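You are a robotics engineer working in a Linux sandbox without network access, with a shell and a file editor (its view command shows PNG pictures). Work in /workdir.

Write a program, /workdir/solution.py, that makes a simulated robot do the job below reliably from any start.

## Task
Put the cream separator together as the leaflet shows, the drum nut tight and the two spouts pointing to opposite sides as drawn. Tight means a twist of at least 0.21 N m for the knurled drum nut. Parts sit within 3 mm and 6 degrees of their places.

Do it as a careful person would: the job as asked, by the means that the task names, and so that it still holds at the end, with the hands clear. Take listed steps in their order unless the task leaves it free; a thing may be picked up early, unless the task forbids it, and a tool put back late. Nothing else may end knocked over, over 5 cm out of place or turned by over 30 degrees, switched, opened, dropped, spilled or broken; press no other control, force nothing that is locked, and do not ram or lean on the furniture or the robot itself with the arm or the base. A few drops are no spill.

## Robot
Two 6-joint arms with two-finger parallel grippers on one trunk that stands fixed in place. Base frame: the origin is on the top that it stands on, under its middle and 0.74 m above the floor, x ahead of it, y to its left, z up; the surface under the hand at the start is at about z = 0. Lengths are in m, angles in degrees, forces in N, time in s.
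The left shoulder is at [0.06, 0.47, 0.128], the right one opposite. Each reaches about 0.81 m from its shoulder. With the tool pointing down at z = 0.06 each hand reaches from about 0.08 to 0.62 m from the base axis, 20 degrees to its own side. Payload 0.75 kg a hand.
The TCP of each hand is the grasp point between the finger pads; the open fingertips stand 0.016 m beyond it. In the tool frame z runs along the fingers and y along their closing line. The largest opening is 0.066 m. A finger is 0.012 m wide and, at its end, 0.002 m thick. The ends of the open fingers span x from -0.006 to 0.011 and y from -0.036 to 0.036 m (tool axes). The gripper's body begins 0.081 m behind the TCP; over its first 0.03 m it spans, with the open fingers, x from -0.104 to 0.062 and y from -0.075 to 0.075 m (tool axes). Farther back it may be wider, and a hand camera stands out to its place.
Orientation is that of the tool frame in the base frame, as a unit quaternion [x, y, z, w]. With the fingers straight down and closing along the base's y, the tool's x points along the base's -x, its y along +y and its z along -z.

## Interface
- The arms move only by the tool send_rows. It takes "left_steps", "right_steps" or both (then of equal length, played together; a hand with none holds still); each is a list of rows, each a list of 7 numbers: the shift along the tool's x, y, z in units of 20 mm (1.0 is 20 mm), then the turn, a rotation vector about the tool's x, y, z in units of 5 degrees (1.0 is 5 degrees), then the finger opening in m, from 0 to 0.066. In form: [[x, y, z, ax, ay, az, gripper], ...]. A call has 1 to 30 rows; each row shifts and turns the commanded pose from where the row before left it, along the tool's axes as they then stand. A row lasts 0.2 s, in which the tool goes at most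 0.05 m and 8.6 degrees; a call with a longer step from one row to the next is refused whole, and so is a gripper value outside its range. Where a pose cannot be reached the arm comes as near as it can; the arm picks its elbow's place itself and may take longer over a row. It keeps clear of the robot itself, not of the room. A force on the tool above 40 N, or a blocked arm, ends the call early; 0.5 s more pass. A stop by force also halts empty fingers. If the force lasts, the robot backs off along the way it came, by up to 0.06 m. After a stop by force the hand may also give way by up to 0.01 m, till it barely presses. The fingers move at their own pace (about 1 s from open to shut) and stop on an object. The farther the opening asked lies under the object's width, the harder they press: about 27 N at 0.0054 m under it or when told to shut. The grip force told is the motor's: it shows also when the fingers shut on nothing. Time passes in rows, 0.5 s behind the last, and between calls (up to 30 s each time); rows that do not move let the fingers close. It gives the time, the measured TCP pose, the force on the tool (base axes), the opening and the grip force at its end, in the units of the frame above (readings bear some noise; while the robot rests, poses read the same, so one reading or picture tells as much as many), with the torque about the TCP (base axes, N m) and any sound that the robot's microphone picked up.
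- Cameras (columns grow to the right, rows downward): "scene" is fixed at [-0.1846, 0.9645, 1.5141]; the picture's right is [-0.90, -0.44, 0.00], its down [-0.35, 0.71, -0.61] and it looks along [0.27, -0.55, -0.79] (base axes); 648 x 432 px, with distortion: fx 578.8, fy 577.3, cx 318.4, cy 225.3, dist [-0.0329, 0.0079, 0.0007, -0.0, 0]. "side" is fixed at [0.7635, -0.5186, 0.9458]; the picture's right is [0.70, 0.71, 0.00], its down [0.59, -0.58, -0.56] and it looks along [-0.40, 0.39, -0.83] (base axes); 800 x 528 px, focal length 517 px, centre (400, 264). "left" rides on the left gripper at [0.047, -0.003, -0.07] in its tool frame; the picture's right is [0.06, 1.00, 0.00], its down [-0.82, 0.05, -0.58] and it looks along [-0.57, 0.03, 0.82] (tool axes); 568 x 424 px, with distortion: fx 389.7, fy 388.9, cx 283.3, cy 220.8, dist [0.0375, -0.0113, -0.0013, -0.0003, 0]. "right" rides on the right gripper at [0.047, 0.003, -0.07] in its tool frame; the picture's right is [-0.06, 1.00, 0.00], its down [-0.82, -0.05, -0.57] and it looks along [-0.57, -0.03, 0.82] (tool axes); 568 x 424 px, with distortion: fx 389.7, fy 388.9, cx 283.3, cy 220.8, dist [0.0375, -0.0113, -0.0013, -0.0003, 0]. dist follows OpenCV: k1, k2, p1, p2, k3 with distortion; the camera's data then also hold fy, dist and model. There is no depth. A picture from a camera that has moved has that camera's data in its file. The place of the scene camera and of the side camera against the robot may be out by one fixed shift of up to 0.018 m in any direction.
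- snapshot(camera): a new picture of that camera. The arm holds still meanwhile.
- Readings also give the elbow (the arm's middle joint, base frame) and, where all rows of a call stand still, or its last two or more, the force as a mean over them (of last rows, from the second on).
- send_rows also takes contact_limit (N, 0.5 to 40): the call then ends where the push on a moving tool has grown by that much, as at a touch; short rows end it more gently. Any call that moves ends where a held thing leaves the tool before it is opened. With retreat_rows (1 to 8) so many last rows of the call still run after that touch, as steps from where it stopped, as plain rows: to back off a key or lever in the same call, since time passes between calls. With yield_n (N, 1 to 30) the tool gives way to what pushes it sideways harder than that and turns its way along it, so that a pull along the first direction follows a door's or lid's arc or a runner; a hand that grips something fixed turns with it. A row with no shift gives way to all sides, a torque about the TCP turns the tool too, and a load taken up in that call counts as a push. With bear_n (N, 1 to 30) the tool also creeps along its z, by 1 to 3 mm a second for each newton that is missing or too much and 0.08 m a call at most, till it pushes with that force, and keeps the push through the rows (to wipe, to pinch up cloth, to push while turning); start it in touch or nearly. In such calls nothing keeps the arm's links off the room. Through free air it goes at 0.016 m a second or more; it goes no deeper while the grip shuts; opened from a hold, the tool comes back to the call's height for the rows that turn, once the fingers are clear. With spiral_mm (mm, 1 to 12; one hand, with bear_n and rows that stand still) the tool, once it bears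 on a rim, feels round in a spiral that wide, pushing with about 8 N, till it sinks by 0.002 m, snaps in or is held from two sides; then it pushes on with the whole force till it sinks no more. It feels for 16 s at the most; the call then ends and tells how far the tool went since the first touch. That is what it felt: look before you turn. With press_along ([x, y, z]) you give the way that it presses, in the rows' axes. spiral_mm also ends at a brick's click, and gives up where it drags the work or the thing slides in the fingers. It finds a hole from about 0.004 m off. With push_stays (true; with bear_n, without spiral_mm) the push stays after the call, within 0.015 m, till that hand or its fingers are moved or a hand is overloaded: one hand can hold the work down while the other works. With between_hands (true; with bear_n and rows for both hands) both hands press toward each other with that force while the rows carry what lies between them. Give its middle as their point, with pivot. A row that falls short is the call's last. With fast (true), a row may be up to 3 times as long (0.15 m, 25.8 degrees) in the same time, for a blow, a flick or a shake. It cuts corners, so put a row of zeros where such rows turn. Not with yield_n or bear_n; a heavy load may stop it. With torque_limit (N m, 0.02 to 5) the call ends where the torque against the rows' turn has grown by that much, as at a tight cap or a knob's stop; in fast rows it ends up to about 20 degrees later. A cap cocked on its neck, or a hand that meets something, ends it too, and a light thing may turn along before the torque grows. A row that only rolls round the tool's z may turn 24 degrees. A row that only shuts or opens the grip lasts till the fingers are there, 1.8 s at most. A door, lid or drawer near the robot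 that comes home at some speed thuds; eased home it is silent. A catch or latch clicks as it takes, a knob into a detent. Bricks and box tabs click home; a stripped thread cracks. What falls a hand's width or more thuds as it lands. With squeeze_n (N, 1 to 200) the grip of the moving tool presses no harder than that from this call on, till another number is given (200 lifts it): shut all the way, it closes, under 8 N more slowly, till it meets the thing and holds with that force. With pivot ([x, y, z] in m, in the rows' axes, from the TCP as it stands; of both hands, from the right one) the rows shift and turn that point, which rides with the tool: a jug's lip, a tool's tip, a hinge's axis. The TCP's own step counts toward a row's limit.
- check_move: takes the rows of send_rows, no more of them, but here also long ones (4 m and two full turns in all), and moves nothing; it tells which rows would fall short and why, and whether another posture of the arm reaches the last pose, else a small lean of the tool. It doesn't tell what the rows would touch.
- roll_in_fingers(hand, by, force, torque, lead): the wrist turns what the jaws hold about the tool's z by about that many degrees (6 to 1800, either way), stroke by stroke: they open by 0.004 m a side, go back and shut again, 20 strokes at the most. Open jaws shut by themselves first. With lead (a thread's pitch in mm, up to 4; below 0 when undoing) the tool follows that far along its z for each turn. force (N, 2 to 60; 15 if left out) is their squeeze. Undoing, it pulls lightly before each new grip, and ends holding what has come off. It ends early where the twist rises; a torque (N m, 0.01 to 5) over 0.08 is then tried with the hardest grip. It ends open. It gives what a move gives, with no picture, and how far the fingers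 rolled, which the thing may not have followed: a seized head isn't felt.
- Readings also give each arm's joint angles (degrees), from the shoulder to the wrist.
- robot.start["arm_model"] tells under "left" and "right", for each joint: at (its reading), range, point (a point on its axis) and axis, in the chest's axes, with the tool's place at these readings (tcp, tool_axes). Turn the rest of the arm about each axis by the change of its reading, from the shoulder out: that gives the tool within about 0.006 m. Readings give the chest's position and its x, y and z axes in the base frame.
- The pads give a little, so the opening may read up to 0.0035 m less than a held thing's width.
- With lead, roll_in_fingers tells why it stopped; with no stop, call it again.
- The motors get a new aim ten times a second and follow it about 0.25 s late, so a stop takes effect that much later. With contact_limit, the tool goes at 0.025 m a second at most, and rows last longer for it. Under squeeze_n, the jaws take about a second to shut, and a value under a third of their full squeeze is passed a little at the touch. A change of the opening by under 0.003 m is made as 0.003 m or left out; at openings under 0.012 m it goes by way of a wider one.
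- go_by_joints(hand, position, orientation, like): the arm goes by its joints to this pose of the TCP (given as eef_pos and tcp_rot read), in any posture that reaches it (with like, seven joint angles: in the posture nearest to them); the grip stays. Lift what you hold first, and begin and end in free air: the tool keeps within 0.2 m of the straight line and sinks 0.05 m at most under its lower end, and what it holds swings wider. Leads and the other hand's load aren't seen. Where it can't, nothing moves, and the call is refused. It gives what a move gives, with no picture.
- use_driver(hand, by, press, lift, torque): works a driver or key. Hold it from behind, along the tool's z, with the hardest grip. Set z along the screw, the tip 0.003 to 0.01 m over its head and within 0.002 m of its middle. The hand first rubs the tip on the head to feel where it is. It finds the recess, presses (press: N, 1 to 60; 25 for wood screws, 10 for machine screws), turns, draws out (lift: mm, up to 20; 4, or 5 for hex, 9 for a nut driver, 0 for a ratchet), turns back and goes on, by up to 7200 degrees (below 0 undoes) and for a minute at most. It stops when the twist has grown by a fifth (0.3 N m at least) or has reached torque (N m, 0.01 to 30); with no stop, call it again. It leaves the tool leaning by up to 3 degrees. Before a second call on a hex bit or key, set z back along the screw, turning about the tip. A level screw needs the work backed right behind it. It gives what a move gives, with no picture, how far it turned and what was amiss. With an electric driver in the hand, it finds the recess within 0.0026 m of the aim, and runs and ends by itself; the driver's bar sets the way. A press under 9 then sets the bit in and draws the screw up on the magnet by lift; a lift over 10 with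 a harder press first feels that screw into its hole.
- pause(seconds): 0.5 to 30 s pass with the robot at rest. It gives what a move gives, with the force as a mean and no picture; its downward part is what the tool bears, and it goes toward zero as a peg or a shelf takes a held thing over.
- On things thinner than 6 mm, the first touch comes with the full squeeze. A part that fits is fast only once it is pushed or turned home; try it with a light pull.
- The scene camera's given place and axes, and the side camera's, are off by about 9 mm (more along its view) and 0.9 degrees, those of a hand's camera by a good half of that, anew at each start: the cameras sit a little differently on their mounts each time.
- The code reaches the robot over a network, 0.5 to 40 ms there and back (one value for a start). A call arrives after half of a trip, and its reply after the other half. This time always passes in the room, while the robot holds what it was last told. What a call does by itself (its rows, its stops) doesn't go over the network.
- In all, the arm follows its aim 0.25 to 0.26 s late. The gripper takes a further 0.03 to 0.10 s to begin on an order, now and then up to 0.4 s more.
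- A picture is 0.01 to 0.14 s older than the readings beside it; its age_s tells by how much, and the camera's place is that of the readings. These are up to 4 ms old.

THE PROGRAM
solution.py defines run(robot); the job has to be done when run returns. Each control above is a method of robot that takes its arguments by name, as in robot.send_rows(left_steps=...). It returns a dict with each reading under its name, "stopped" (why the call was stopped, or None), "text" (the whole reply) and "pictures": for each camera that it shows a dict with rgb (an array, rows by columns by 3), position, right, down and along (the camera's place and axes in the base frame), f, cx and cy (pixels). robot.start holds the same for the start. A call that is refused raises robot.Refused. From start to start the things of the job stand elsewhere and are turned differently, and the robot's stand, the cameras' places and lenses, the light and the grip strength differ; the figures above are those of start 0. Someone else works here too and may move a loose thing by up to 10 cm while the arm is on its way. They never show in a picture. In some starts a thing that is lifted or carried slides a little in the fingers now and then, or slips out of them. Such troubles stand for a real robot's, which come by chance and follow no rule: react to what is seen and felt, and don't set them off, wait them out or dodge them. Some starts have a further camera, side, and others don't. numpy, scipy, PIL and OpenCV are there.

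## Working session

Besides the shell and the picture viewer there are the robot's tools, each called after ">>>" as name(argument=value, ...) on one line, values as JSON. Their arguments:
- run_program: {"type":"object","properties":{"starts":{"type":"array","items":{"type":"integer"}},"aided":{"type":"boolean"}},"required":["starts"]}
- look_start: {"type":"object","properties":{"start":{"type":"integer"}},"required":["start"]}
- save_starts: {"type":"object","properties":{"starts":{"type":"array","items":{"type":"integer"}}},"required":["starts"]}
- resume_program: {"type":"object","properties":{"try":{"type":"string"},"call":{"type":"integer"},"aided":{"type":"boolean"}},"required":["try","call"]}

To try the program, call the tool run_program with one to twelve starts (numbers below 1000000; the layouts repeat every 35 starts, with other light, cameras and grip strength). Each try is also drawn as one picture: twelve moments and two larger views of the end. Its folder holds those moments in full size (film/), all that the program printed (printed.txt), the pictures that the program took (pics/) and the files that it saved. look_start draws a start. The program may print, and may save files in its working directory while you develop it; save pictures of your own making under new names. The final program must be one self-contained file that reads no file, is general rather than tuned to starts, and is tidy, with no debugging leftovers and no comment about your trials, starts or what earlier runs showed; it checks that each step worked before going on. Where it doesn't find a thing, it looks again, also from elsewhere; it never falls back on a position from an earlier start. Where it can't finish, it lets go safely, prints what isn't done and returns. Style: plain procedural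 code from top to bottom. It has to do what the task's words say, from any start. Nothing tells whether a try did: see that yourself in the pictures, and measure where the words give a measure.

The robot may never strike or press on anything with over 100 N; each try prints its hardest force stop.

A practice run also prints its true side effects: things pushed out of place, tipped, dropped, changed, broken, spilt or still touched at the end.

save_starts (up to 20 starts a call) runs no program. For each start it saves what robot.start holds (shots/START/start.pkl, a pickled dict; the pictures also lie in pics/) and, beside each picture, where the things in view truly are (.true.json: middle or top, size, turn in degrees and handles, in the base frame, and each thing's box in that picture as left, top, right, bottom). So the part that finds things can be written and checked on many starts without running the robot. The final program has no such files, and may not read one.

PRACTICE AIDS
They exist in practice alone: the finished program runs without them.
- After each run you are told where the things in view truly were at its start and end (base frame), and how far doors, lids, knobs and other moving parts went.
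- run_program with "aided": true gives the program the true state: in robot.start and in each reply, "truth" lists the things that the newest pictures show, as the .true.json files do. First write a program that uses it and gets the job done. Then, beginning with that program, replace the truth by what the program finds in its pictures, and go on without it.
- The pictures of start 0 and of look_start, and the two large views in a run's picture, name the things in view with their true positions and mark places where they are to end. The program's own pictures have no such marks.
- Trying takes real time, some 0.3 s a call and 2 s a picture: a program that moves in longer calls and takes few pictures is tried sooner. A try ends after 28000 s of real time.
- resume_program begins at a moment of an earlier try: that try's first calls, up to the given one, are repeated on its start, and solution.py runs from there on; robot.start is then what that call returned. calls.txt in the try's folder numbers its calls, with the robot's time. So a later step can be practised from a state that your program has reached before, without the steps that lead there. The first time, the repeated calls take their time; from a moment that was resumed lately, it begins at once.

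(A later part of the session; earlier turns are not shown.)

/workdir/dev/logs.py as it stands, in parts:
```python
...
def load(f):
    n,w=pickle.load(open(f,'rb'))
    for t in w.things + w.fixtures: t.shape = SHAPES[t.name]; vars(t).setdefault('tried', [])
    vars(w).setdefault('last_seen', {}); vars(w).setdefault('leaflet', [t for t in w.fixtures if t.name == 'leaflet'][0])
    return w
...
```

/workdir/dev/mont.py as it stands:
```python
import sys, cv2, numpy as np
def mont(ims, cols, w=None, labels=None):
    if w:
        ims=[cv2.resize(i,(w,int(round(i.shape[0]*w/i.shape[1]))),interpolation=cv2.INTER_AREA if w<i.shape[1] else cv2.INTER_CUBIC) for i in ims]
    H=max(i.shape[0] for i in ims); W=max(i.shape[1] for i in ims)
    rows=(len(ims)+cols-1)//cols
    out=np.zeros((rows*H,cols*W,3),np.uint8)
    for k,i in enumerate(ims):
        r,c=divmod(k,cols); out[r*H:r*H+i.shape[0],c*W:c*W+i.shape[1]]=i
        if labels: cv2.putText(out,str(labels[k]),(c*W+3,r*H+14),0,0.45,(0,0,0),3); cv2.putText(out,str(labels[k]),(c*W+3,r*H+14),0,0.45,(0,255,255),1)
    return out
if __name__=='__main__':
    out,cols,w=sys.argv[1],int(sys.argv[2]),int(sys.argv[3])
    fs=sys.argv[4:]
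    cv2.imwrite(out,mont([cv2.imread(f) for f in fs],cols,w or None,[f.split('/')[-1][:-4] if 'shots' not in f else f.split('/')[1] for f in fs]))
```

>>> run_program(starts=[53,54,55,56,57,58,59,60,61,62,64,65])

```text
start 53: the program ran to its end; ended at 1012 s after 527 calls; force stops 0; side effects: none; picture: runs/024_start53/film.png
truly, at the start (base frame, m): drum bottom middle [0.17, 0.073, 0.05], turned 12.0 degrees; drum seal middle [0.231, -0.105, 0.018], turned -64.0 degrees; milk distributor middle [0.652, 0.203, 0.027], turned 86.0 degrees; cone disc middle [0.36, 0.341, 0.028], turned -93.0 degrees; cone disc middle [0.355, 0.261, 0.028], turned -93.0 degrees; cone disc middle [0.35, 0.181, 0.028], turned -93.0 degrees; cone disc middle [0.44, 0.336, 0.028], turned -93.0 degrees; cone disc middle [0.435, 0.256, 0.028], turned -93.0 degrees; cone disc middle [0.43, 0.176, 0.028], turned -93.0 degrees; cone disc middle [0.519, 0.331, 0.028], turned -93.0 degrees; cone disc middle [0.515, 0.251, 0.028], turned -93.0 degrees; brass top disc middle [0.51, 0.171, 0.032], turned -93.0 degrees; drum hood middle [0.428, 0.056, 0.031], turned -19.0 degrees; skim milk spout middle [0.322, -0.298, 0.034], turned -86.0 degrees; cream spout middle [0.449, -0.276, 0.027], turned -93.0 degrees; float chamber middle [0.307, -0.5, 0.019], turned 146.0 degrees
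truly, at the end (base frame, m): drum bottom middle [0.41, -0.07, 0.117], turned 0.0 degrees; drum seal middle [0.411, -0.07, 0.09], turned 46.0 degrees; milk distributor middle [0.41, -0.07, 0.118], turned 60.0 degrees; cone disc middle [0.41, -0.07, 0.109], turned -76.0 degrees; cone disc middle [0.41, -0.07, 0.106], turned -149.0 degrees; cone disc middle [0.41, -0.07, 0.102], turned 180.0 degrees; cone disc middle [0.41, -0.07, 0.119], turned -61.0 degrees; cone disc middle [0.41, -0.07, 0.116], turned -166.0 degrees; cone disc middle [0.41, -0.07, 0.113], turned -164.0 degrees; cone disc middle [0.41, -0.07, 0.126], turned -60.0 degrees; cone disc middle [0.41, -0.07, 0.123], turned -76.0 degrees; brass top disc middle [0.41, -0.07, 0.134], turned -136.0 degrees; drum hood middle [0.41, -0.07, 0.123], turned -15.0 degrees; skim milk spout middle [0.411, -0.037, 0.099], turned 89.0 degrees; cream spout middle [0.411, -0.101, 0.151], turned -89.0 degrees; float chamber middle [0.411, -0.069, 0.19], turned -170.0 degrees
The cream separator is put together.
calls 527 t 1011.9 cpu 121 steps 19

start 54: the program ran to its end; ended at 1357 s after 416 calls; force stops 2, the hardest at 40 N; side effects: wj disc1 is still touched; picture: runs/024_start54/film.png
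truly, at the start (base frame, m): drum bottom middle [0.147, 0.166, 0.05], turned -151.0 degrees; drum seal middle [0.301, 0.012, 0.018], turned -96.0 degrees; milk distributor middle [0.396, 0.112, 0.027], turned -170.0 degrees; cone disc middle [0.343, 0.399, 0.028], turned -88.0 degrees; cone disc middle [0.346, 0.319, 0.028], turned -88.0 degrees; cone disc middle [0.349, 0.239, 0.028], turned -88.0 degrees; cone disc middle [0.423, 0.402, 0.028], turned -88.0 degrees; cone disc middle [0.426, 0.322, 0.028], turned -88.0 degrees; cone disc middle [0.429, 0.242, 0.028], turned -88.0 degrees; cone disc middle [0.503, 0.405, 0.028], turned -88.0 degrees; cone disc middle [0.506, 0.325, 0.028], turned -88.0 degrees; brass top disc middle [0.509, 0.245, 0.032], turned -88.0 degrees; drum hood middle [0.507, 0.078, 0.031], turned -77.0 degrees; skim milk spout middle [0.195, -0.221, 0.034], turned -141.0 degrees; cream spout middle [0.379, -0.191, 0.027], turned -97.0 degrees; float chamber middle [0.225, -0.463, 0.019], turned 145.0 degrees
truly, at the end (base frame, m): drum bottom middle [0.41, -0.02, 0.117], turned 180.0 degrees; drum seal middle [0.41, -0.019, 0.09], turned -45.0 degrees; milk distributor middle [0.41, -0.02, 0.118], turned -180.0 degrees; cone disc middle [0.41, -0.02, 0.103], turned 5.0 degrees; cone disc middle [0.202, 0.146, 0.007], turned 137.0 degrees; cone disc middle [0.355, 0.238, 0.028], turned -88.0 degrees; cone disc middle [0.43, 0.4, 0.028], turned -88.0 degrees; cone disc middle [0.432, 0.32, 0.028], turned -88.0 degrees; cone disc middle [0.435, 0.24, 0.028], turned -88.0 degrees; cone disc middle [0.51, 0.403, 0.028], turned -88.0 degrees; cone disc middle [0.512, 0.323, 0.028], turned -88.0 degrees; brass top disc middle [0.515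, 0.243, 0.032], turned -88.0 degrees; drum hood middle [0.507, 0.078, 0.031], turned -77.0 degrees; skim milk spout middle [0.195, -0.222, 0.034], turned -141.0 degrees; cream spout middle [0.379, -0.191, 0.027], turned -97.0 degrees; float chamber middle [0.225, -0.463, 0.019], turned 145.0 degrees
solution.py:436: RuntimeWarning: invalid value encountered in cast
  column, row = (np.clip((shifts @ motion[:, k].T + start[:, k]).astype(np.int32), 0, view.size[k] - 1)
calls 416 t 1356.8 cpu 649 steps 4

start 55: the program ran to its end; ended at 960 s after 512 calls; force stops 0; side effects: none; picture: runs/024_start55/film.png
truly, at the start (base frame, m): drum bottom middle [0.216, 0.167, 0.05], turned 67.0 degrees; drum seal middle [0.245, 0.039, 0.018], turned -102.0 degrees; milk distributor middle [0.329, -0.065, 0.027], turned 128.0 degrees; cone disc middle [0.368, 0.482, 0.028], turned -102.0 degrees; cone disc middle [0.352, 0.403, 0.028], turned -102.0 degrees; cone disc middle [0.336, 0.325, 0.028], turned -102.0 degrees; cone disc middle [0.447, 0.465, 0.028], turned -102.0 degrees; cone disc middle [0.431, 0.387, 0.028], turned -102.0 degrees; cone disc middle [0.415, 0.309, 0.028], turned -102.0 degrees; cone disc middle [0.525, 0.449, 0.028], turned -102.0 degrees; cone disc middle [0.509, 0.371, 0.028], turned -102.0 degrees; brass top disc middle [0.493, 0.293, 0.032], turned -102.0 degrees; drum hood middle [0.355, 0.151, 0.031], turned 23.0 degrees; skim milk spout middle [0.171, -0.125, 0.034], turned 108.0 degrees; cream spout middle [0.434, -0.148, 0.027], turned -91.0 degrees; float chamber middle [0.195, -0.349, 0.019], turned -34.0 degrees
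truly, at the end (base frame, m): drum bottom middle [0.41, 0.03, 0.117], turned 90.0 degrees; drum seal middle [0.41, 0.03, 0.09], turned -163.0 degrees; milk distributor middle [0.411, 0.031, 0.118], turned 121.0 degrees; cone disc middle [0.411, 0.03, 0.109], turned -138.0 degrees; cone disc middle [0.411, 0.031, 0.106], turned 176.0 degrees; cone disc middle [0.411, 0.031, 0.102], turned -93.0 degrees; cone disc middle [0.411, 0.031, 0.119], turned -139.0 degrees; cone disc middle [0.411, 0.031, 0.116], turned 179.0 degrees; cone disc middle [0.411, 0.03, 0.113], turned -92.0 degrees; cone disc middle [0.41, 0.03, 0.126], turned -138.0 degrees; cone disc middle [0.41, 0.031, 0.123], turned -93.0 degrees; brass top disc middle [0.411, 0.03, 0.134], turned -138.0 degrees; drum hood middle [0.41, 0.03, 0.123], turned 18.0 degrees; skim milk spout middle [0.41, 0.063, 0.099], turned 92.0 degrees; cream spout middle [0.41, -0.002, 0.151], turned -90.0 degrees; float chamber middle [0.41, 0.03, 0.19], turned -170.0 degrees
The cream separator is put together.
calls 512 t 959.9 cpu 118 steps 19

start 56: the program ran to its end; ended at 978 s after 506 calls; force stops 0; side effects: none; picture: runs/024_start56/film.png
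truly, at the start (base frame, m): drum bottom middle [0.483, -0.013, 0.05], turned -84.0 degrees; drum seal middle [0.339, 0.086, 0.018], turned -78.0 degrees; milk distributor middle [0.463, 0.069, 0.027], turned 159.0 degrees; cone disc middle [0.341, 0.361, 0.028], turned -90.0 degrees; cone disc middle [0.341, 0.281, 0.028], turned -90.0 degrees; cone disc middle [0.34, 0.201, 0.028], turned -90.0 degrees; cone disc middle [0.421, 0.36, 0.028], turned -90.0 degrees; cone disc middle [0.421, 0.28, 0.028], turned -90.0 degrees; cone disc middle [0.42, 0.2, 0.028], turned -90.0 degrees; cone disc middle [0.501, 0.36, 0.028], turned -90.0 degrees; cone disc middle [0.501, 0.28, 0.028], turned -90.0 degrees; brass top disc middle [0.5, 0.2, 0.032], turned -90.0 degrees; drum hood middle [0.666, 0.21, 0.031], turned 173.0 degrees; skim milk spout middle [0.273, -0.064, 0.034], turned -93.0 degrees; cream spout middle [0.46, -0.243, 0.027], turned -86.0 degrees; float chamber middle [0.297, -0.438, 0.019], turned 63.0 degrees
truly, at the end (base frame, m): drum bottom middle [0.41, -0.07, 0.117], turned -91.0 degrees; milk distributor middle [0.41, -0.07, 0.118], turned 179.0 degrees; cone disc middle [0.41, -0.07, 0.109], turned -90.0 degrees; cone disc middle [0.409, -0.07, 0.106], turned -162.0 degrees; cone disc middle [0.409, -0.07, 0.102], turned -179.0 degrees; cone disc middle [0.41, -0.07, 0.119], turned -77.0 degrees; cone disc middle [0.41, -0.07, 0.116], turned -164.0 degrees; cone disc middle [0.41, -0.07, 0.123], turned -76.0 degrees; brass top disc middle [0.41, -0.07, 0.134], turned 147.0 degrees; drum hood middle [0.41, -0.07, 0.123], turned 143.0 degrees; skim milk spout middle [0.409, -0.037, 0.099], turned 90.0 degrees; cream spout middle [0.409,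 -0.102, 0.151], turned -90.0 degrees; float chamber middle [0.409, -0.07, 0.19], turned 119.0 degrees; milk float middle [0.408, -0.07, 0.195], turned -164.0 degrees; milk bowl middle [0.409, -0.071, 0.239], turned 37.0 degrees; outlet stopper middle [0.408, -0.071, 0.255], turned -147.0 degrees
The cream separator is put together.
calls 506 t 978.0 cpu 103 steps 19

start 57: the program ran to its end; ended at 903 s after 484 calls; force stops 0; side effects: none; picture: runs/024_start57/film.png
truly, at the start (base frame, m): drum bottom middle [0.108, -0.004, 0.05], turned 55.0 degrees; drum seal middle [0.233, -0.063, 0.018], turned -99.0 degrees; milk distributor middle [0.238, 0.141, 0.027], turned -110.0 degrees; cone disc middle [0.273, 0.417, 0.028], turned -98.0 degrees; cone disc middle [0.261, 0.338, 0.028], turned -98.0 degrees; cone disc middle [0.249, 0.259, 0.028], turned -98.0 degrees; cone disc middle [0.352, 0.406, 0.028], turned -98.0 degrees; cone disc middle [0.34, 0.327, 0.028], turned -98.0 degrees; cone disc middle [0.328, 0.247, 0.028], turned -98.0 degrees; cone disc middle [0.431, 0.394, 0.028], turned -98.0 degrees; cone disc middle [0.419, 0.315, 0.028], turned -98.0 degrees; brass top disc middle [0.408, 0.236, 0.032], turned -98.0 degrees; drum hood middle [0.435, 0.089, 0.031], turned -130.0 degrees; skim milk spout middle [0.27, -0.223, 0.034], turned -90.0 degrees; cream spout middle [0.395, -0.174, 0.027], turned -93.0 degrees; float chamber middle [0.331, -0.448, 0.019], turned -82.0 degrees
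truly, at the end (base frame, m): drum bottom middle [0.36, -0.02, 0.117], turned 0.0 degrees; drum seal middle [0.36, -0.02, 0.09], turned 24.0 degrees; milk distributor middle [0.36, -0.02, 0.118], turned -128.0 degrees; cone disc middle [0.36, -0.02, 0.109], turned -143.0 degrees; cone disc middle [0.36, -0.02, 0.106], turned -96.0 degrees; cone disc middle [0.36, -0.019, 0.102], turned -97.0 degrees; cone disc middle [0.36, -0.02, 0.119], turned -119.0 degrees; cone disc middle [0.36, -0.02, 0.116], turned -115.0 degrees; cone disc middle [0.36, -0.02, 0.113], turned -98.0 degrees; cone disc middle [0.36, -0.02, 0.126], turned -142.0 degrees; brass top disc middle [0.36, -0.02, 0.134], turned -127.0 degrees; drum hood middle [0.36, -0.02, 0.123], turned -143.0 degrees; skim milk spout middle [0.359, 0.014, 0.099], turned 92.0 degrees; cream spout middle [0.359, -0.051, 0.151], turned -92.0 degrees; float chamber middle [0.359, -0.018, 0.19], turned -11.0 degrees; milk float middle [0.358, -0.018, 0.195], turned -165.0 degrees
The cream separator is put together.
calls 484 t 903.1 cpu 116 steps 19

start 58: the program ran to its end; ended at 1137 s after 582 calls; force stops 0; side effects: none; picture: runs/024_start58/film.png
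truly, at the start (base frame, m): drum bottom middle [0.141, -0.034, 0.05], turned -105.0 degrees; drum seal middle [0.253, -0.007, 0.018], turned -77.0 degrees; milk distributor middle [0.272, 0.093, 0.027], turned -136.0 degrees; cone disc middle [0.257, 0.346, 0.028], turned -75.0 degrees; cone disc middle [0.278, 0.269, 0.028], turned -75.0 degrees; cone disc middle [0.298, 0.191, 0.028], turned -75.0 degrees; cone disc middle [0.334, 0.367, 0.028], turned -75.0 degrees; cone disc middle [0.355, 0.289, 0.028], turned -75.0 degrees; cone disc middle [0.376, 0.212, 0.028], turned -75.0 degrees; cone disc middle [0.412, 0.387, 0.028], turned -75.0 degrees; cone disc middle [0.432, 0.31, 0.028], turned -75.0 degrees; brass top disc middle [0.453, 0.233, 0.032], turned -75.0 degrees; drum hood middle [0.44, 0.07, 0.031], turned -117.0 degrees; skim milk spout middle [0.236, -0.259, 0.034], turned 149.0 degrees; cream spout middle [0.429, -0.301, 0.027], turned -84.0 degrees; float chamber middle [0.316, -0.546, 0.019], turned 116.0 degrees
truly, at the end (base frame, m): drum bottom middle [0.41, -0.07, 0.117], turned -90.0 degrees; drum seal middle [0.41, -0.07, 0.09], turned -141.0 degrees; milk distributor middle [0.411, -0.07, 0.118], turned -161.0 degrees; cone disc middle [0.411, -0.07, 0.102], turned -134.0 degrees; cone disc middle [0.411, -0.071, 0.106], turned -132.0 degrees; cone disc middle [0.411, -0.07, 0.109], turned -146.0 degrees; cone disc middle [0.411, -0.071, 0.113], turned -70.0 degrees; cone disc middle [0.411, -0.07, 0.116], turned -64.0 degrees; cone disc middle [0.41, -0.071, 0.119], turned 127.0 degrees; cone disc middle [0.41, -0.071, 0.123], turned -44.0 degrees; cone disc middle [0.41, -0.071, 0.126], turned 19.0 degrees; brass top disc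 middle [0.41, -0.071, 0.134], turned -73.0 degrees; skim milk spout middle [0.41, -0.037, 0.099], turned 88.0 degrees; cream spout middle [0.408, -0.103, 0.152], turned -92.0 degrees; float chamber middle [0.41, -0.07, 0.19], turned 173.0 degrees; milk float middle [0.41, -0.07, 0.195], turned -142.0 degrees
The cream separator is put together.
calls 582 t 1136.8 cpu 173 steps 19

start 59: the program ran to its end; ended at 724 s after 319 calls; force stops 0; side effects: none; picture: runs/024_start59/film.png
truly, at the start (base frame, m): drum bottom middle [0.166, 0.183, 0.05], turned 178.0 degrees; drum seal middle [0.257, 0.01, 0.018], turned -79.0 degrees; milk distributor middle [0.29, 0.107, 0.027], turned 93.0 degrees; cone disc middle [0.357, 0.379, 0.028], turned -85.0 degrees; cone disc middle [0.364, 0.299, 0.028], turned -85.0 degrees; cone disc middle [0.372, 0.219, 0.028], turned -85.0 degrees; cone disc middle [0.437, 0.386, 0.028], turned -85.0 degrees; cone disc middle [0.444, 0.306, 0.028], turned -85.0 degrees; cone disc middle [0.451, 0.227, 0.028], turned -85.0 degrees; cone disc middle [0.517, 0.393, 0.028], turned -85.0 degrees; cone disc middle [0.524, 0.313, 0.028], turned -85.0 degrees; brass top disc middle [0.531, 0.234, 0.032], turned -85.0 degrees; drum hood middle [0.443, 0.109, 0.031], turned 35.0 degrees; skim milk spout middle [0.351, -0.217, 0.034], turned -53.0 degrees; cream spout middle [0.534, -0.384, 0.027], turned -86.0 degrees; float chamber middle [0.173, -0.225, 0.019], turned -56.0 degrees
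truly, at the end (base frame, m): drum bottom middle [0.41, -0.02, 0.117], turned -180.0 degrees; drum seal middle [0.411, -0.02, 0.09], turned -51.0 degrees; milk distributor middle [0.41, -0.019, 0.118], turned 70.0 degrees; cone disc middle [0.411, -0.02, 0.102], turned -94.0 degrees; cone disc middle [0.41, -0.019, 0.106], turned -80.0 degrees; cone disc middle [0.41, -0.019, 0.109], turned -81.0 degrees; cone disc middle [0.411, -0.019, 0.113], turned -120.0 degrees; cone disc middle [0.41, -0.02, 0.116], turned -138.0 degrees; cone disc middle [0.41, -0.019, 0.119], turned -139.0 degrees; cone disc middle [0.411, -0.02, 0.123], turned -127.0 degrees; cone disc middle [0.41, -0.02, 0.126], turned -125.0 degrees; brass top disc middle [0.411, -0.02, 0.134], turned -110.0 degrees; drum hood middle [0.572, 0.131, 0.03], turned 156.0 degrees; skim milk spout middle [0.351, -0.217, 0.034], turned -53.0 degrees; cream spout middle [0.534, -0.384, 0.027], turned -86.0 degrees; float chamber middle [0.173, -0.225, 0.019], turned -56.0 degrees
Stopped, since the hood is not found. Not done: hood, skim spout, cream spout, chamber, float, bowl, tap.
calls 319 t 724.1 cpu 220 steps 12

start 60: the program ran to its end; ended at 1012 s after 534 calls; force stops 0; side effects: none; picture: runs/024_start60/film.png
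truly, at the start (base frame, m): drum bottom middle [0.147, 0.149, 0.05], turned 48.0 degrees; drum seal middle [0.27, 0.088, 0.018], turned -72.0 degrees; milk distributor middle [0.443, 0.155, 0.027], turned -169.0 degrees; cone disc middle [0.374, 0.44, 0.028], turned -86.0 degrees; cone disc middle [0.379, 0.36, 0.028], turned -86.0 degrees; cone disc middle [0.385, 0.281, 0.028], turned -86.0 degrees; cone disc middle [0.454, 0.445, 0.028], turned -86.0 degrees; cone disc middle [0.459, 0.366, 0.028], turned -86.0 degrees; cone disc middle [0.465, 0.286, 0.028], turned -86.0 degrees; cone disc middle [0.534, 0.451, 0.028], turned -86.0 degrees; cone disc middle [0.539, 0.371, 0.028], turned -86.0 degrees; brass top disc middle [0.544, 0.291, 0.032], turned -86.0 degrees; drum hood middle [0.534, 0.177, 0.031], turned -53.0 degrees; skim milk spout middle [0.204, -0.158, 0.034], turned 6.0 degrees; cream spout middle [0.425, -0.132, 0.027], turned -76.0 degrees; float chamber middle [0.224, -0.345, 0.019], turned -92.0 degrees
truly, at the end (base frame, m): drum bottom middle [0.41, 0.03, 0.117], turned 90.0 degrees; drum seal middle [0.41, 0.03, 0.09], turned -42.0 degrees; milk distributor middle [0.41, 0.03, 0.118], turned -175.0 degrees; cone disc middle [0.41, 0.029, 0.102], turned -107.0 degrees; cone disc middle [0.41, 0.029, 0.106], turned -107.0 degrees; cone disc middle [0.41, 0.03, 0.109], turned -93.0 degrees; cone disc middle [0.41, 0.03, 0.113], turned -106.0 degrees; cone disc middle [0.41, 0.029, 0.116], turned -110.0 degrees; cone disc middle [0.41, 0.03, 0.119], turned -93.0 degrees; cone disc middle [0.41, 0.03, 0.123], turned -106.0 degrees; cone disc middle [0.41, 0.029, 0.126], turned -107.0 degrees; brass top disc middle [0.41, 0.03, 0.134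], turned -123.0 degrees; drum hood middle [0.41, 0.03, 0.123], turned -74.0 degrees; skim milk spout middle [0.41, 0.064, 0.099], turned 90.0 degrees; cream spout middle [0.409, -0.002, 0.151], turned -91.0 degrees; float chamber middle [0.409, 0.031, 0.19], turned 10.0 degrees
The cream separator is put together.
calls 534 t 1012.2 cpu 148 steps 19

start 61: the program ran to its end; ended at 1398 s after 421 calls; force stops 0; side effects: none; picture: runs/024_start61/film.png
truly, at the start (base frame, m): drum bottom middle [0.313, 0.085, 0.05], turned -101.0 degrees; drum seal middle [0.175, -0.069, 0.018], turned -84.0 degrees; milk distributor middle [0.162, 0.03, 0.027], turned -58.0 degrees; cone disc middle [0.228, 0.36, 0.028], turned -80.0 degrees; cone disc middle [0.242, 0.282, 0.028], turned -80.0 degrees; cone disc middle [0.256, 0.203, 0.028], turned -80.0 degrees; cone disc middle [0.306, 0.374, 0.028], turned -80.0 degrees; cone disc middle [0.321, 0.296, 0.028], turned -80.0 degrees; cone disc middle [0.335, 0.217, 0.028], turned -80.0 degrees; cone disc middle [0.385, 0.389, 0.028], turned -80.0 degrees; cone disc middle [0.399, 0.31, 0.028], turned -80.0 degrees; brass top disc middle [0.413, 0.231, 0.032], turned -80.0 degrees; drum hood middle [0.577, 0.263, 0.031], turned -57.0 degrees; skim milk spout middle [0.09, -0.24, 0.034], turned -87.0 degrees; cream spout middle [0.327, -0.209, 0.027], turned 152.0 degrees; float chamber middle [0.259, -0.38, 0.019], turned -105.0 degrees
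truly, at the end (base frame, m): drum bottom middle [0.36, -0.02, 0.117], turned -90.0 degrees; drum seal middle [0.36, -0.02, 0.09], turned 129.0 degrees; milk distributor middle [0.36, -0.019, 0.118], turned -77.0 degrees; cone disc middle [0.29, 0.047, 0.007], turned -125.0 degrees; cone disc middle [0.36, -0.019, 0.102], turned -92.0 degrees; cone disc middle [0.36, -0.019, 0.106], turned -93.0 degrees; cone disc middle [0.36, -0.02, 0.109], turned -108.0 degrees; cone disc middle [0.36, -0.02, 0.113], turned -103.0 degrees; cone disc middle [0.36, -0.019, 0.116], turned -93.0 degrees; cone disc middle [0.36, -0.02, 0.12], turned -109.0 degrees; cone disc middle [0.36, -0.02, 0.123], turned -110.0 degrees; brass top disc middle [0.411, 0.233, 0.032], turned -81.0 degrees; drum hood middle [0.577, 0.263, 0.031], turned -57.0 degrees; skim milk spout middle [0.09, -0.24, 0.034], turned -87.0 degrees; cream spout middle [0.327, -0.209, 0.027], turned 152.0 degrees; float chamber middle [0.259, -0.38, 0.019], turned -105.0 degrees
calls 421 t 1398.0 cpu 742 steps 10

start 62: the program ran to its end; ended at 1142 s after 581 calls; force stops 0; side effects: none; picture: runs/024_start62/film.png
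truly, at the start (base frame, m): drum bottom middle [0.247, 0.079, 0.05], turned 40.0 degrees; drum seal middle [0.266, -0.067, 0.018], turned -95.0 degrees; milk distributor middle [0.262, -0.169, 0.027], turned -105.0 degrees; cone disc middle [0.373, 0.375, 0.028], turned -96.0 degrees; cone disc middle [0.365, 0.296, 0.028], turned -96.0 degrees; cone disc middle [0.357, 0.216, 0.028], turned -96.0 degrees; cone disc middle [0.452, 0.367, 0.028], turned -96.0 degrees; cone disc middle [0.444, 0.288, 0.028], turned -96.0 degrees; cone disc middle [0.436, 0.208, 0.028], turned -96.0 degrees; cone disc middle [0.532, 0.359, 0.028], turned -96.0 degrees; cone disc middle [0.524, 0.28, 0.028], turned -96.0 degrees; brass top disc middle [0.516, 0.2, 0.032], turned -96.0 degrees; drum hood middle [0.503, 0.097, 0.031], turned -97.0 degrees; skim milk spout middle [0.127, -0.227, 0.034], turned -124.0 degrees; cream spout middle [0.442, -0.237, 0.027], turned -93.0 degrees; float chamber middle [0.268, -0.431, 0.019], turned -94.0 degrees
truly, at the end (base frame, m): drum bottom middle [0.41, -0.07, 0.117], turned 0.0 degrees; drum seal middle [0.41, -0.071, 0.09], turned -67.0 degrees; milk distributor middle [0.41, -0.07, 0.118], turned -100.0 degrees; cone disc middle [0.41, -0.07, 0.109], turned -78.0 degrees; cone disc middle [0.41, -0.07, 0.106], turned -153.0 degrees; cone disc middle [0.41, -0.07, 0.102], turned -178.0 degrees; cone disc middle [0.41, -0.07, 0.119], turned -63.0 degrees; cone disc middle [0.41, -0.07, 0.116], turned -168.0 degrees; cone disc middle [0.41, -0.07, 0.113], turned -166.0 degrees; cone disc middle [0.41, -0.07, 0.126], turned -66.0 degrees; cone disc middle [0.41, -0.07, 0.123], turned -77.0 degrees; brass top disc middle [0.41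, -0.07, 0.134], turned -138.0 degrees; drum hood middle [0.411, -0.07, 0.123], turned -94.0 degrees; skim milk spout middle [0.411, -0.036, 0.099], turned 89.0 degrees; cream spout middle [0.41, -0.102, 0.151], turned -91.0 degrees; float chamber middle [0.41, -0.068, 0.19], turned -68.0 degrees
calls 581 t 1142.4 cpu 167 steps 18

start 64: the program ran to its end; ended at 933 s after 494 calls; force stops 0; side effects: none; picture: runs/024_start64/film.png
truly, at the start (base frame, m): drum bottom middle [0.434, 0.086, 0.05], turned 169.0 degrees; drum seal middle [0.25, -0.105, 0.018], turned -105.0 degrees; milk distributor middle [0.514, -0.039, 0.027], turned 33.0 degrees; cone disc middle [0.311, 0.343, 0.028], turned -82.0 degrees; cone disc middle [0.321, 0.264, 0.028], turned -82.0 degrees; cone disc middle [0.332, 0.185, 0.028], turned -82.0 degrees; cone disc middle [0.39, 0.354, 0.028], turned -82.0 degrees; cone disc middle [0.401, 0.274, 0.028], turned -82.0 degrees; cone disc middle [0.411, 0.195, 0.028], turned -82.0 degrees; cone disc middle [0.469, 0.364, 0.028], turned -82.0 degrees; cone disc middle [0.48, 0.285, 0.028], turned -82.0 degrees; brass top disc middle [0.491, 0.206, 0.032], turned -82.0 degrees; drum hood middle [0.584, 0.227, 0.031], turned 3.0 degrees; skim milk spout middle [0.217, -0.286, 0.034], turned -9.0 degrees; cream spout middle [0.428, -0.258, 0.027], turned -100.0 degrees; float chamber middle [0.236, -0.443, 0.019], turned -162.0 degrees
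truly, at the end (base frame, m): drum bottom middle [0.41, -0.07, 0.117], turned -180.0 degrees; drum seal middle [0.41, -0.071, 0.09], turned -157.0 degrees; milk distributor middle [0.41, -0.07, 0.118], turned 36.0 degrees; cone disc middle [0.411, -0.07, 0.102], turned -80.0 degrees; cone disc middle [0.411, -0.07, 0.106], turned -139.0 degrees; cone disc middle [0.41, -0.07, 0.109], turned -138.0 degrees; cone disc middle [0.411, -0.07, 0.116], turned -79.0 degrees; cone disc middle [0.41, -0.07, 0.119], turned -170.0 degrees; cone disc middle [0.41, -0.07, 0.123], turned -67.0 degrees; brass top disc middle [0.41, -0.07, 0.134], turned -78.0 degrees; drum hood middle [0.411, -0.07, 0.123], turned -9.0 degrees; skim milk spout middle [0.411, -0.037, 0.099], turned 88.0 degrees; cream spout middle [0.409, -0.102, 0.151], turned -92.0 degrees; float chamber middle [0.41, -0.069, 0.19], turned -136.0 degrees; milk float middle [0.41, -0.068, 0.195], turned -104.0 degrees; milk bowl middle [0.409, -0.069, 0.239], turned 40.0 degrees
The cream separator is put together.
calls 494 t 932.9 cpu 96 steps 19

start 65: the program ran to its end; ended at 932 s after 487 calls; force stops 0; side effects: none; picture: runs/024_start65/film.png
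truly, at the start (base frame, m): drum bottom middle [0.452, 0.123, 0.05], turned -97.0 degrees; drum seal middle [0.34, 0.032, 0.018], turned -62.0 degrees; milk distributor middle [0.149, 0.016, 0.027], turned 175.0 degrees; cone disc middle [0.289, 0.38, 0.028], turned -89.0 degrees; cone disc middle [0.29, 0.3, 0.028], turned -89.0 degrees; cone disc middle [0.291, 0.22, 0.028], turned -89.0 degrees; cone disc middle [0.369, 0.381, 0.028], turned -89.0 degrees; cone disc middle [0.37, 0.301, 0.028], turned -89.0 degrees; cone disc middle [0.371, 0.221, 0.028], turned -89.0 degrees; cone disc middle [0.449, 0.382, 0.028], turned -89.0 degrees; cone disc middle [0.45, 0.302, 0.028], turned -89.0 degrees; brass top disc middle [0.451, 0.222, 0.032], turned -89.0 degrees; drum hood middle [0.509, -0.007, 0.031], turned 86.0 degrees; skim milk spout middle [0.215, -0.313, 0.034], turned -35.0 degrees; cream spout middle [0.395, -0.226, 0.027], turned -93.0 degrees; float chamber middle [0.228, -0.56, 0.019], turned 179.0 degrees
truly, at the end (base frame, m): drum bottom middle [0.41, -0.07, 0.117], turned -90.0 degrees; drum seal middle [0.41, -0.07, 0.09], turned 41.0 degrees; milk distributor middle [0.41, -0.071, 0.118], turned 151.0 degrees; cone disc middle [0.41, -0.071, 0.102], turned -90.0 degrees; cone disc middle [0.41, -0.07, 0.106], turned -145.0 degrees; cone disc middle [0.41, -0.071, 0.109], turned 179.0 degrees; cone disc middle [0.409, -0.071, 0.113], turned -70.0 degrees; cone disc middle [0.41, -0.071, 0.116], turned -71.0 degrees; cone disc middle [0.41, -0.07, 0.119], turned 135.0 degrees; cone disc middle [0.41, -0.071, 0.123], turned -56.0 degrees; cone disc middle [0.41, -0.071, 0.126], turned 19.0 degrees; brass top disc middle [0.41, -0.071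, 0.134], turned -87.0 degrees; drum hood middle [0.409, -0.07, 0.123], turned 85.0 degrees; skim milk spout middle [0.41, -0.037, 0.099], turned 89.0 degrees; cream spout middle [0.408, -0.102, 0.151], turned -92.0 degrees; float chamber middle [0.409, -0.069, 0.19], turned -97.0 degrees
The cream separator is put together.
calls 487 t 932.1 cpu 105 steps 19
```

```bash
cd /workdir; for s in 53 54 55 56 57 58 59 60 61 62 64 65; do echo "== $s"; grep -E 'MISHAP|FALLEN |PUT|Error|SOUND|pushed|SURVEY' runs/024_start$s/notes.txt | sed -E 's/ +/ /g; s/ cpu .*//; s/(SURVEY [0-9]+ missing \[[^]]*\]).*/\1/; s/ lean \[.*axis/ axis/' | cut -c1-110 | head -24; done
```

```text
== 53
38 81 SURVEY 14 missing []
197 386 MISHAP the disc does not go in
360 680 FALLEN drop skim spout row 13 of 31
362 686 MISHAP DROPPED
418 792 MISHAP the chamber is not where it was
422 797 MISHAP the chamber is not where it was
== 54
72 133 SURVEY 30 missing ['tap']
155 298 MISHAP stopped in row 1 (left hand): the force on the tool passed its limit at 40 N (the readings are 
167 316 MISHAP stopped in row 1 (left hand): the force on the tool passed its limit at 40 N (the readings are 
179 343 MISHAP the disc is not in the fingers
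184 356 MISHAP the disc is not where it was
198 493 FALLEN disc [352.75 399.19 22.46] axis [-0.59 -0.01 0.81] low 7.4
207 526 MISHAP the disc is not in the fingers
213 540 MISHAP the disc is not where it was
217 571 FALLEN disc [351.14 399.88 22.59] axis [-0.41 -0.43 0.81] low 7.57
240 631 MISHAP the disc is not in the fingers
256 660 MISHAP a place is out of reach
256 660 MISHAP a place is out of reach
256 660 MISHAP a place is out of reach
256 660 MISHAP a place is out of reach
257 665 MISHAP the disc is not in the fingers
263 701 FALLEN disc [353.33 399.5 23.87] axis [ 0.53 -0.21 -0.82] low 3.65
274 744 MISHAP stopped in row 28 (left hand): the held thing left the tool
281 779 FALLEN disc [170.08 -25.43 15.09] axis [ 0. -0.01 -1. ] low -0.01
295 833 PUT DOWN disc gone [240. -90. 25.] lean 80
299 858 FALLEN disc [ 247.36 -112.31 15.47] axis [-0.03 -0.02 -1. ] low -0.01
311 894 PUT DOWN disc gone [270. -90. 25.] lean 80
315 922 FALLEN disc [ 292.42 -142.85 15.09] axis [-0. 0.01 -1. ] low -0.01
330 972 PUT DOWN disc gone [240. -90. 25.] lean 88
334 1002 FALLEN disc [ 246.99 -119.29 15.01] axis [ 0.01 0. -1. ] low -0.09
== 55
48 93 SURVEY 19 missing []
234 422 MISHAP the disc does not go in
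350 626 MISHAP the cream spout is not where it was
393 713 FALLEN drop chamber row 7 of 16
395 716 MISHAP DROPPED
== 56
35 75 SURVEY 13 missing []
419 808 FALLEN drop float row 3 of 18
421 812 MISHAP DROPPED
== 57
42 86 SURVEY 16 missing []
412 756 FALLEN drop bowl row 1 of 19
414 759 MISHAP DROPPED
== 58
38 84 SURVEY 14 missing []
152 292 MISHAP the disc does not go in
468 853 MISHAP the bowl does not sit in its place
489 889 MISHAP the bowl does not go in
515 938 FALLEN drop tap row 6 of 20
517 950 MISHAP DROPPED
524 969 FALLEN tap [ 287.45 -147.98 6.85] axis [0.37 0.93 0.07] low -0.0
527 996 MISHAP there is no clear way
543 1032 PUT DOWN tap gone [330. 90. 3.] lean 32
547 1046 FALLEN tap [306.15 85.64 6.02] axis [0.98 0.21 0.08] low -0.01
== 59
42 92 SURVEY 16 missing []
288 520 FALLEN drop hood row 5 of 13
290 524 MISHAP DROPPED
318 704 MISHAP the hood is not found
318 704 MISHAP the hood is not found
== 60
72 125 SURVEY 31 missing []
299 526 FALLEN drop disc row 2 of 18
301 531 MISHAP DROPPED
308 563 FALLEN disc [542.02 369.36 20.65] axis [0. 0. 1.] low 20.59
419 773 MISHAP the fingers came down on the chamber
426 783 MISHAP the fingers came down on the chamber
== 61
49 104 SURVEY 19 missing []
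147 294 MISHAP stopped in row 8 (left hand): the held thing left the tool
154 303 MISHAP the disc does not sit in its place
380 1231 FALLEN disc [ 586. -244.25 15.18] axis [ 0.01 0.01 -1. ] low -0.01
399 1293 PUT DOWN disc gone [240. 60. 25.] lean 88
403 1320 FALLEN disc [283.53 64.21 15.04] axis [ 0.01 0. -1. ] low -0.06
418 1369 PUT DOWN disc gone [240. 60. 25.] lean 88
== 62
62 113 SURVEY 26 missing []
66 121 MISHAP the bottom is not where it was
302 562 MISHAP the disc does not go in
489 914 FALLEN drop float row 5 of 19
491 921 MISHAP DROPPED
556 1052 FALLEN drop tap row 7 of 21
558 1060 MISHAP DROPPED
573 1107 FALLEN tap [ 538.09 -121.63 5.45] axis [-0.99 -0.11 0.1 ] low -0.02
== 64
56 104 SURVEY 23 missing []
== 65
50 97 SURVEY 20 missing []
```

```bash
cd /workdir && cat /tmp/f0.txt /tmp/f16.txt; for k in 18 16; do echo == $k; grep -E 'MISHAP|FAKE|FALLEN |PUT|Error' /tmp/fake$k/notes.txt | sed -E 's/ +/ /g; s/ cpu .*//' | cut -c1-110 | head -30; done
```

```text
put down top disc [299.63  30.64  27.66] 119.69460454467853
put down top disc [300.12  30.64  22.32] 48.006270287960916
put down hood [269.56  60.33  16.17] 23.99292649582267
Stopped, since the skim spout is not found. Not done: skim spout, float, tap.
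calls 240 t 385.4 cpu 214 steps 4
18 closest (3.5, 88)
put down disc [332.25  60.54  26.7 ] 74.4442003620591
put down disc [348.52 185.1   23.33] 0.064904567137394
Stopped, since the hood is not found. Not done: hood, nut, float, tap.
calls 221 t 357.3 cpu 168 steps 4
16 closest (3.5, 116)
== 18
101 163 FAKE DROP top disc [485.48 15.55 23.1 ] [-0. -0. -1.]
101 164 MISHAP the held thing left the tool
110 175 FALLEN top disc [485.61 15.47 23.42] lean [-1.66 0.03] axis [-0.03 0. -1. ] low -0.08
122 196 PUT DOWN top disc gone [300. 30. 24.] lean 120
126 202 FALLEN top disc [299.59 30.33 23.12] lean [43.16 25.16] axis [ 0.75 0.44 -0.49] low -0.22
138 225 PUT DOWN top disc gone [300. 30. 19.] lean 48
142 230 FALLEN top disc [299.86 30.15 0.02] lean [ 0.04 -0.01] axis [ 0. -0. 1.] low -0.0
169 270 FAKE DROP hood [460.47 81.24 31.05] [0.82 0.57 0. ]
169 271 MISHAP the held thing left the tool
176 280 FALLEN hood [460.43 80.66 31.04] lean [47.17 32.52] axis [0.82 0.57 0. ] low -0.01
189 310 PUT DOWN hood gone [270. 60. 13.] lean 24
220 358 FAKE DROP skim spout [ 313.25 -330.06 67. ] [-0. 0. -1.]
220 359 MISHAP the held thing left the tool
239 384 MISHAP the skim spout is not found
239 384 MISHAP the skim spout is not found
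== 16
128 213 FAKE DROP disc [337.7 191.68 15. ] [-0. -0. -1.]
128 214 MISHAP the held thing left the tool
135 225 FALLEN disc [337.47 192.01 14.98] lean [0.19 0.06] axis [ 0. 0. -1.] low -0.07
150 250 PUT DOWN disc gone [330. 60. 25.] lean 80
154 256 FALLEN disc [331.87 60.59 0.03] lean [0.01 0.06] axis [0. 0. 1.] low -0.0
169 278 PUT DOWN disc loose [349. 185. 21.] lean 0
200 325 FAKE DROP hood [222.26 114.7 62. ] [ 0. 0. -1.]
200 326 MISHAP the held thing left the tool
220 355 MISHAP the hood is not found
220 355 MISHAP the hood is not found
```

```bash
cd /workdir && awk '$1>=140 && $1<=184' runs/024_start54/notes.txt | sed -E 's/ +/ /g; s/\[ /[/g' | cut -c1-200; cd runs/024_start54/ov; ls | awk '$1>"0140" && $1<"0186"' | tr '\n' ' '
```

```text
140 273 reply send_rows stopped in row 2 (left hand): it sank and bears again, or is held from two sides; the commanded pose is now the measured one
140 273 state press {'rows': 2, 'bear_n': 5, 'spiral_mm': 3} [3.1 -1.52 1.59] yaw -8.8 lean [-1.39 2.41] F [1.4, -0.4, 1.8] M [0.1, 0.01, -0.01] w 19.1
141 274 state lower 3.1 [3.12 -3. 1.26] yaw -9.32 lean [-0.27 0.67] F [-6.5, 9.5, 8.5] M [-0.14, 0.03, 0.02] w 19.1
142 276 fingers (34.2,) width 34.2 force 0.1
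146 280 view 146 left play [-0. -0.02 0.12 0.03 0.15 -0.06] base:0.95[0.2 -0.3 -0.3] float:0.75 cream spout:0.95 bottom:0.42[0.6 -0.5 0.4] seal:0.86[0.4 -0.4 -0.7] missed []
146 280 SEAT distributor 0.84 91 [0.79 -0.06 91.28] lean [-0. 0.16] mate [0.19 -0.23]
146 280 CHECKPOINT done3 cpu 45 10:10:15 MB 321
146 280 PLAN disc standing [345. 401. 21.] lean 0 ('left', '', 'tilt', 28, 'place', -54, 'cost', 4.4) cpu 0.27
148 286 view 148 left play [0.08 0.02 0.2 0.12 -0.03 0.07] base:0.73[-0.4 2.2 -0.3] hood:0.74 top disc:0.91 disc:0.72 disc:0.94 disc:0.81 disc:0.72 disc:0.93 disc:0.81 disc:0.86 seal:0.42[-16.3 34.1 1
150 288 view 150 left play [0.03 0.05 0.17 0.03 -0.03 0.07] base:0.93[-0.2 1. 0.1] hood:0.31 top disc:0.81 disc:0.92 disc:0.94 disc:0.84 disc:0.90 disc:0.85 disc:0.83 missed []
154 297 settle 3 first [1.7 0.54 3.28] end [-0.18 -1.81 3.07] [-0.31 -0.29 0.58]
155 298 reply send_rows stopped in row 1 (left hand): the force on the tool passed its limit at 40 N (the readings are from after the stop); the commanded pose is now the measured one
155 298 MISHAP stopped in row 1 (left hand): the force on the tool passed its limit at 40 N (the readings are from after the stop)
155 298 CHECKPOINT mishap cpu 48 10:12:26 MB 321
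156 300 fingers (64,) width 64.4 force 0.1
157 301 PLAN disc standing [346. 400. 21.] lean 0 ('left', '', 'tilt', 28, 'place', -54, 'cost', 4.8) cpu 0.27
160 305 view 160 left play [0.16 0.07 -0.01 0.17 -0.15 0.08] hood:0.84 nut:0.82 top disc:0.88 disc:0.91 disc:0.89 disc:0.85 disc:0.88 disc:0.66 bottom:0.80[1.1 -3. -0.1] missed []
162 307 view 162 left play [0.18 0.08 0.01 0.09 -0.09 0.15] base:0.79[0.1 1.1 -0.4] hood:0.87 nut:0.88 disc:0.90 disc:0.93 disc:0.88 disc:0.84 disc:0.66 missed []
166 315 settle 3 first [-1.11 0.29 2.51] end [-0.84 0.13 2.73] [-0.16 -0.21 0.25]
167 316 reply send_rows stopped in row 1 (left hand): the force on the tool passed its limit at 40 N (the readings are from after the stop); the commanded pose is now the measured one
167 316 MISHAP stopped in row 1 (left hand): the force on the tool passed its limit at 40 N (the readings are from after the stop)
167 316 CHECKPOINT mishap cpu 49 10:15:04 MB 321
168 316 fingers (64,) width 62.1 force 1.1
169 318 PLAN disc standing [347. 399. 21.] lean 0 ('left', '', 'tilt', 28, 'place', -54, 'cost', 4.8) cpu 0.25
172 326 view 172 left play [-0.11 0.06 -0.1 -0.17 -0.29 0.02] disc:0.35 missed []
174 328 view 174 left play [-0.13 0.07 -0.13 -0.15 -0.3 -0. ] disc:0.37 missed []
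178 337 settle 3 first [0.52 -2.96 1.99] end [1.15 -0.72 1.8 ] [-0.09 -0.38 0.04]
179 343 fingers (0, 14) width 36.0 force 11.8
179 343 MISHAP the disc is not in the fingers
179 343 CHECKPOINT mishap cpu 51 10:18:53 MB 321
180 345 fingers (64,) width 63.8 force 0.1
181 347 PLAN disc standing [347. 400. 21.] lean 0 ('left', '', 'tilt', 28, 'place', -54, 'cost', 5.3) cpu 0.25
184 356 view 184 left play [0. 0. 0. 0. 0. 0.] missed ['disc']
184 356 view 184 left play [0. 0. 0. 0. 0. 0.] missed []
184 356 MISHAP the disc is not where it was
184 356 CHECKPOINT mishap cpu 52 10:20:09 MB 321
0146.jpg 0148.jpg 0150.jpg 0160.jpg 0162.jpg 0172.jpg 0174.jpg 0184.jpg 
```

```bash
cd /workdir && python - <<'EOF'
import pickle,numpy as np
L=pickle.load(open('runs/024_start54/log.pkl','rb'))
for l in L:
    if 149<=l['n']<=156 or 163<=l['n']<=168 or 176<=l['n']<=180:
        r=l['r']; a=l['args']
        if 'left_eef_pos' in r: print(l['n'],l['name'],len(a.get('left_steps',[])),{k:v for k,v in a.items() if 'steps' not in k and l['name']=='send_rows'},r['t'],r['left_eef_pos'],'F',r['left_force'],'M',r['left_moment'],r['left_gripper_width'],r['left_grip_force'])
print([l['r']['text'][:600] for l in L if l['n']==155][0])
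EOF
cd runs/024_start54/ov; python /workdir/dev/mont.py /workdir/dev/v/a.png 3 568 0148.jpg 0150.jpg 0160.jpg 0162.jpg 0174.jpg 0184.jpg
```

```text
149 send_rows 5 {} 288.0 [0.342, 0.3956, 0.0541] F [-4.4, 1.2, 1.4] M [-0.02, 0.19, -0.11] 0.0661 0.0
151 send_rows 9 {} 291.2 [0.3468, 0.3949, 0.0258] F [-8.8, 4.1, 19.9] M [-0.41, 0.74, -0.44] 0.0661 0.1
152 send_rows 7 {} 293.1 [0.3466, 0.3941, 0.0256] F [-10.4, -0.2, 21.5] M [-0.33, 0.51, -0.12] 0.0661 0.2
153 send_rows 7 {} 295.1 [0.3459, 0.3943, 0.0258] F [-11.2, 4.5, 24.6] M [-0.48, 0.84, -0.42] 0.0661 0.1
154 send_rows 7 {} 297.0 [0.3449, 0.3925, 0.0256] F [-14.2, 4.0, 29.4] M [-0.5, 0.93, -0.41] 0.0661 0.2
155 send_rows 1 {'squeeze_n': 14} 298.1 [0.3435, 0.3901, 0.0254] F [-2.9, 0.0, 5.5] M [-0.03, 0.1, 0.03] 0.0577 1.8
156 send_rows 1 {'squeeze_n': 200} 299.5 [0.344, 0.3906, 0.0256] F [-0.6, 0.2, 0.3] M [-0.06, 0.06, -0.06] 0.0644 0.1
163 send_rows 7 {} 309.0 [0.3416, 0.3962, 0.025] F [-7.1, 8.1, 28.9] M [-0.13, 1.2, -0.44] 0.0655 4.1
164 send_rows 7 {} 310.9 [0.3421, 0.3959, 0.0252] F [-7.4, 7.1, 26.3] M [-0.11, 1.03, -0.39] 0.0653 2.7
165 send_rows 7 {} 312.8 [0.3428, 0.3961, 0.0253] F [-11.2, 5.5, 31.0] M [0.03, 1.07, -0.28] 0.0658 4.2
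166 send_rows 7 {} 314.8 [0.3418, 0.3959, 0.0252] F [-15.9, 6.3, 34.6] M [0.13, 1.15, -0.26] 0.0658 5.1
167 send_rows 1 {'squeeze_n': 14} 315.6 [0.3407, 0.395, 0.0252] F [-2.2, 1.6, 5.5] M [0.04, 0.2, 0.01] 0.0621 1.0
168 send_rows 1 {'squeeze_n': 200} 316.3 [0.3408, 0.395, 0.0253] F [-2.7, 0.0, 3.5] M [0.04, 0.06, 0.06] 0.0621 1.1
176 send_rows 7 {} 333.2 [0.3482, 0.3968, 0.0293] F [-8.3, -2.4, 27.1] M [-0.09, -0.52, -0.04] 0.0641 0.1
177 send_rows 7 {} 335.1 [0.3491, 0.3971, 0.0287] F [-9.7, -4.5, 30.4] M [-0.11, -0.61, -0.11] 0.0638 0.1
178 send_rows 7 {} 337.1 [0.3489, 0.3969, 0.0287] F [-10.9, -4.4, 33.7] M [-0.21, -0.77, -0.09] 0.0638 0.0
179 send_rows 1 {'squeeze_n': 14} 342.6 [0.3531, 0.3965, 0.0285] F [-2.2, -2.8, 27.7] M [-0.23, -0.28, 0.04] 0.036 11.8
180 send_rows 1 {'squeeze_n': 200} 344.6 [0.3508, 0.3981, 0.0293] F [-1.8, 0.0, 2.0] M [0.13, 0.06, 0.14] 0.0638 0.1
t: 298.1
left_eef_pos: [0.3435, 0.3901, 0.0254]
left_tcp_rot: [0.383, 0.891, -0.101, 0.223]
left_force: [-2.9, 0.0, 5.5]
left_mean force: [-15.51, 2.6, 31.04]
left_moment: [-0.03, 0.1, 0.03]
left_gripper_width: 0.0577
left_grip_force: 1.8
left_joint angles: [2.6, -5.8, 0.0, 146.2, 47.8, 26.9, -84.9]
left_elbow: [0.089, 0.4691, 0.433]
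right_eef_pos: [0.3089, -0.4695, 0.2602]
right_tcp_rot: [0.011, 1.0, 0.001, -0.014]
right_force: [1.0, -0.9, 0.2]
right_mean force: [-0.26, -0.21, -0.09]
right_moment: [-0.01, 0.04, -0.02]
right_gripper_width: 0.0661
right_grip_force: 0.0
right_joint angles: [0.0,
```

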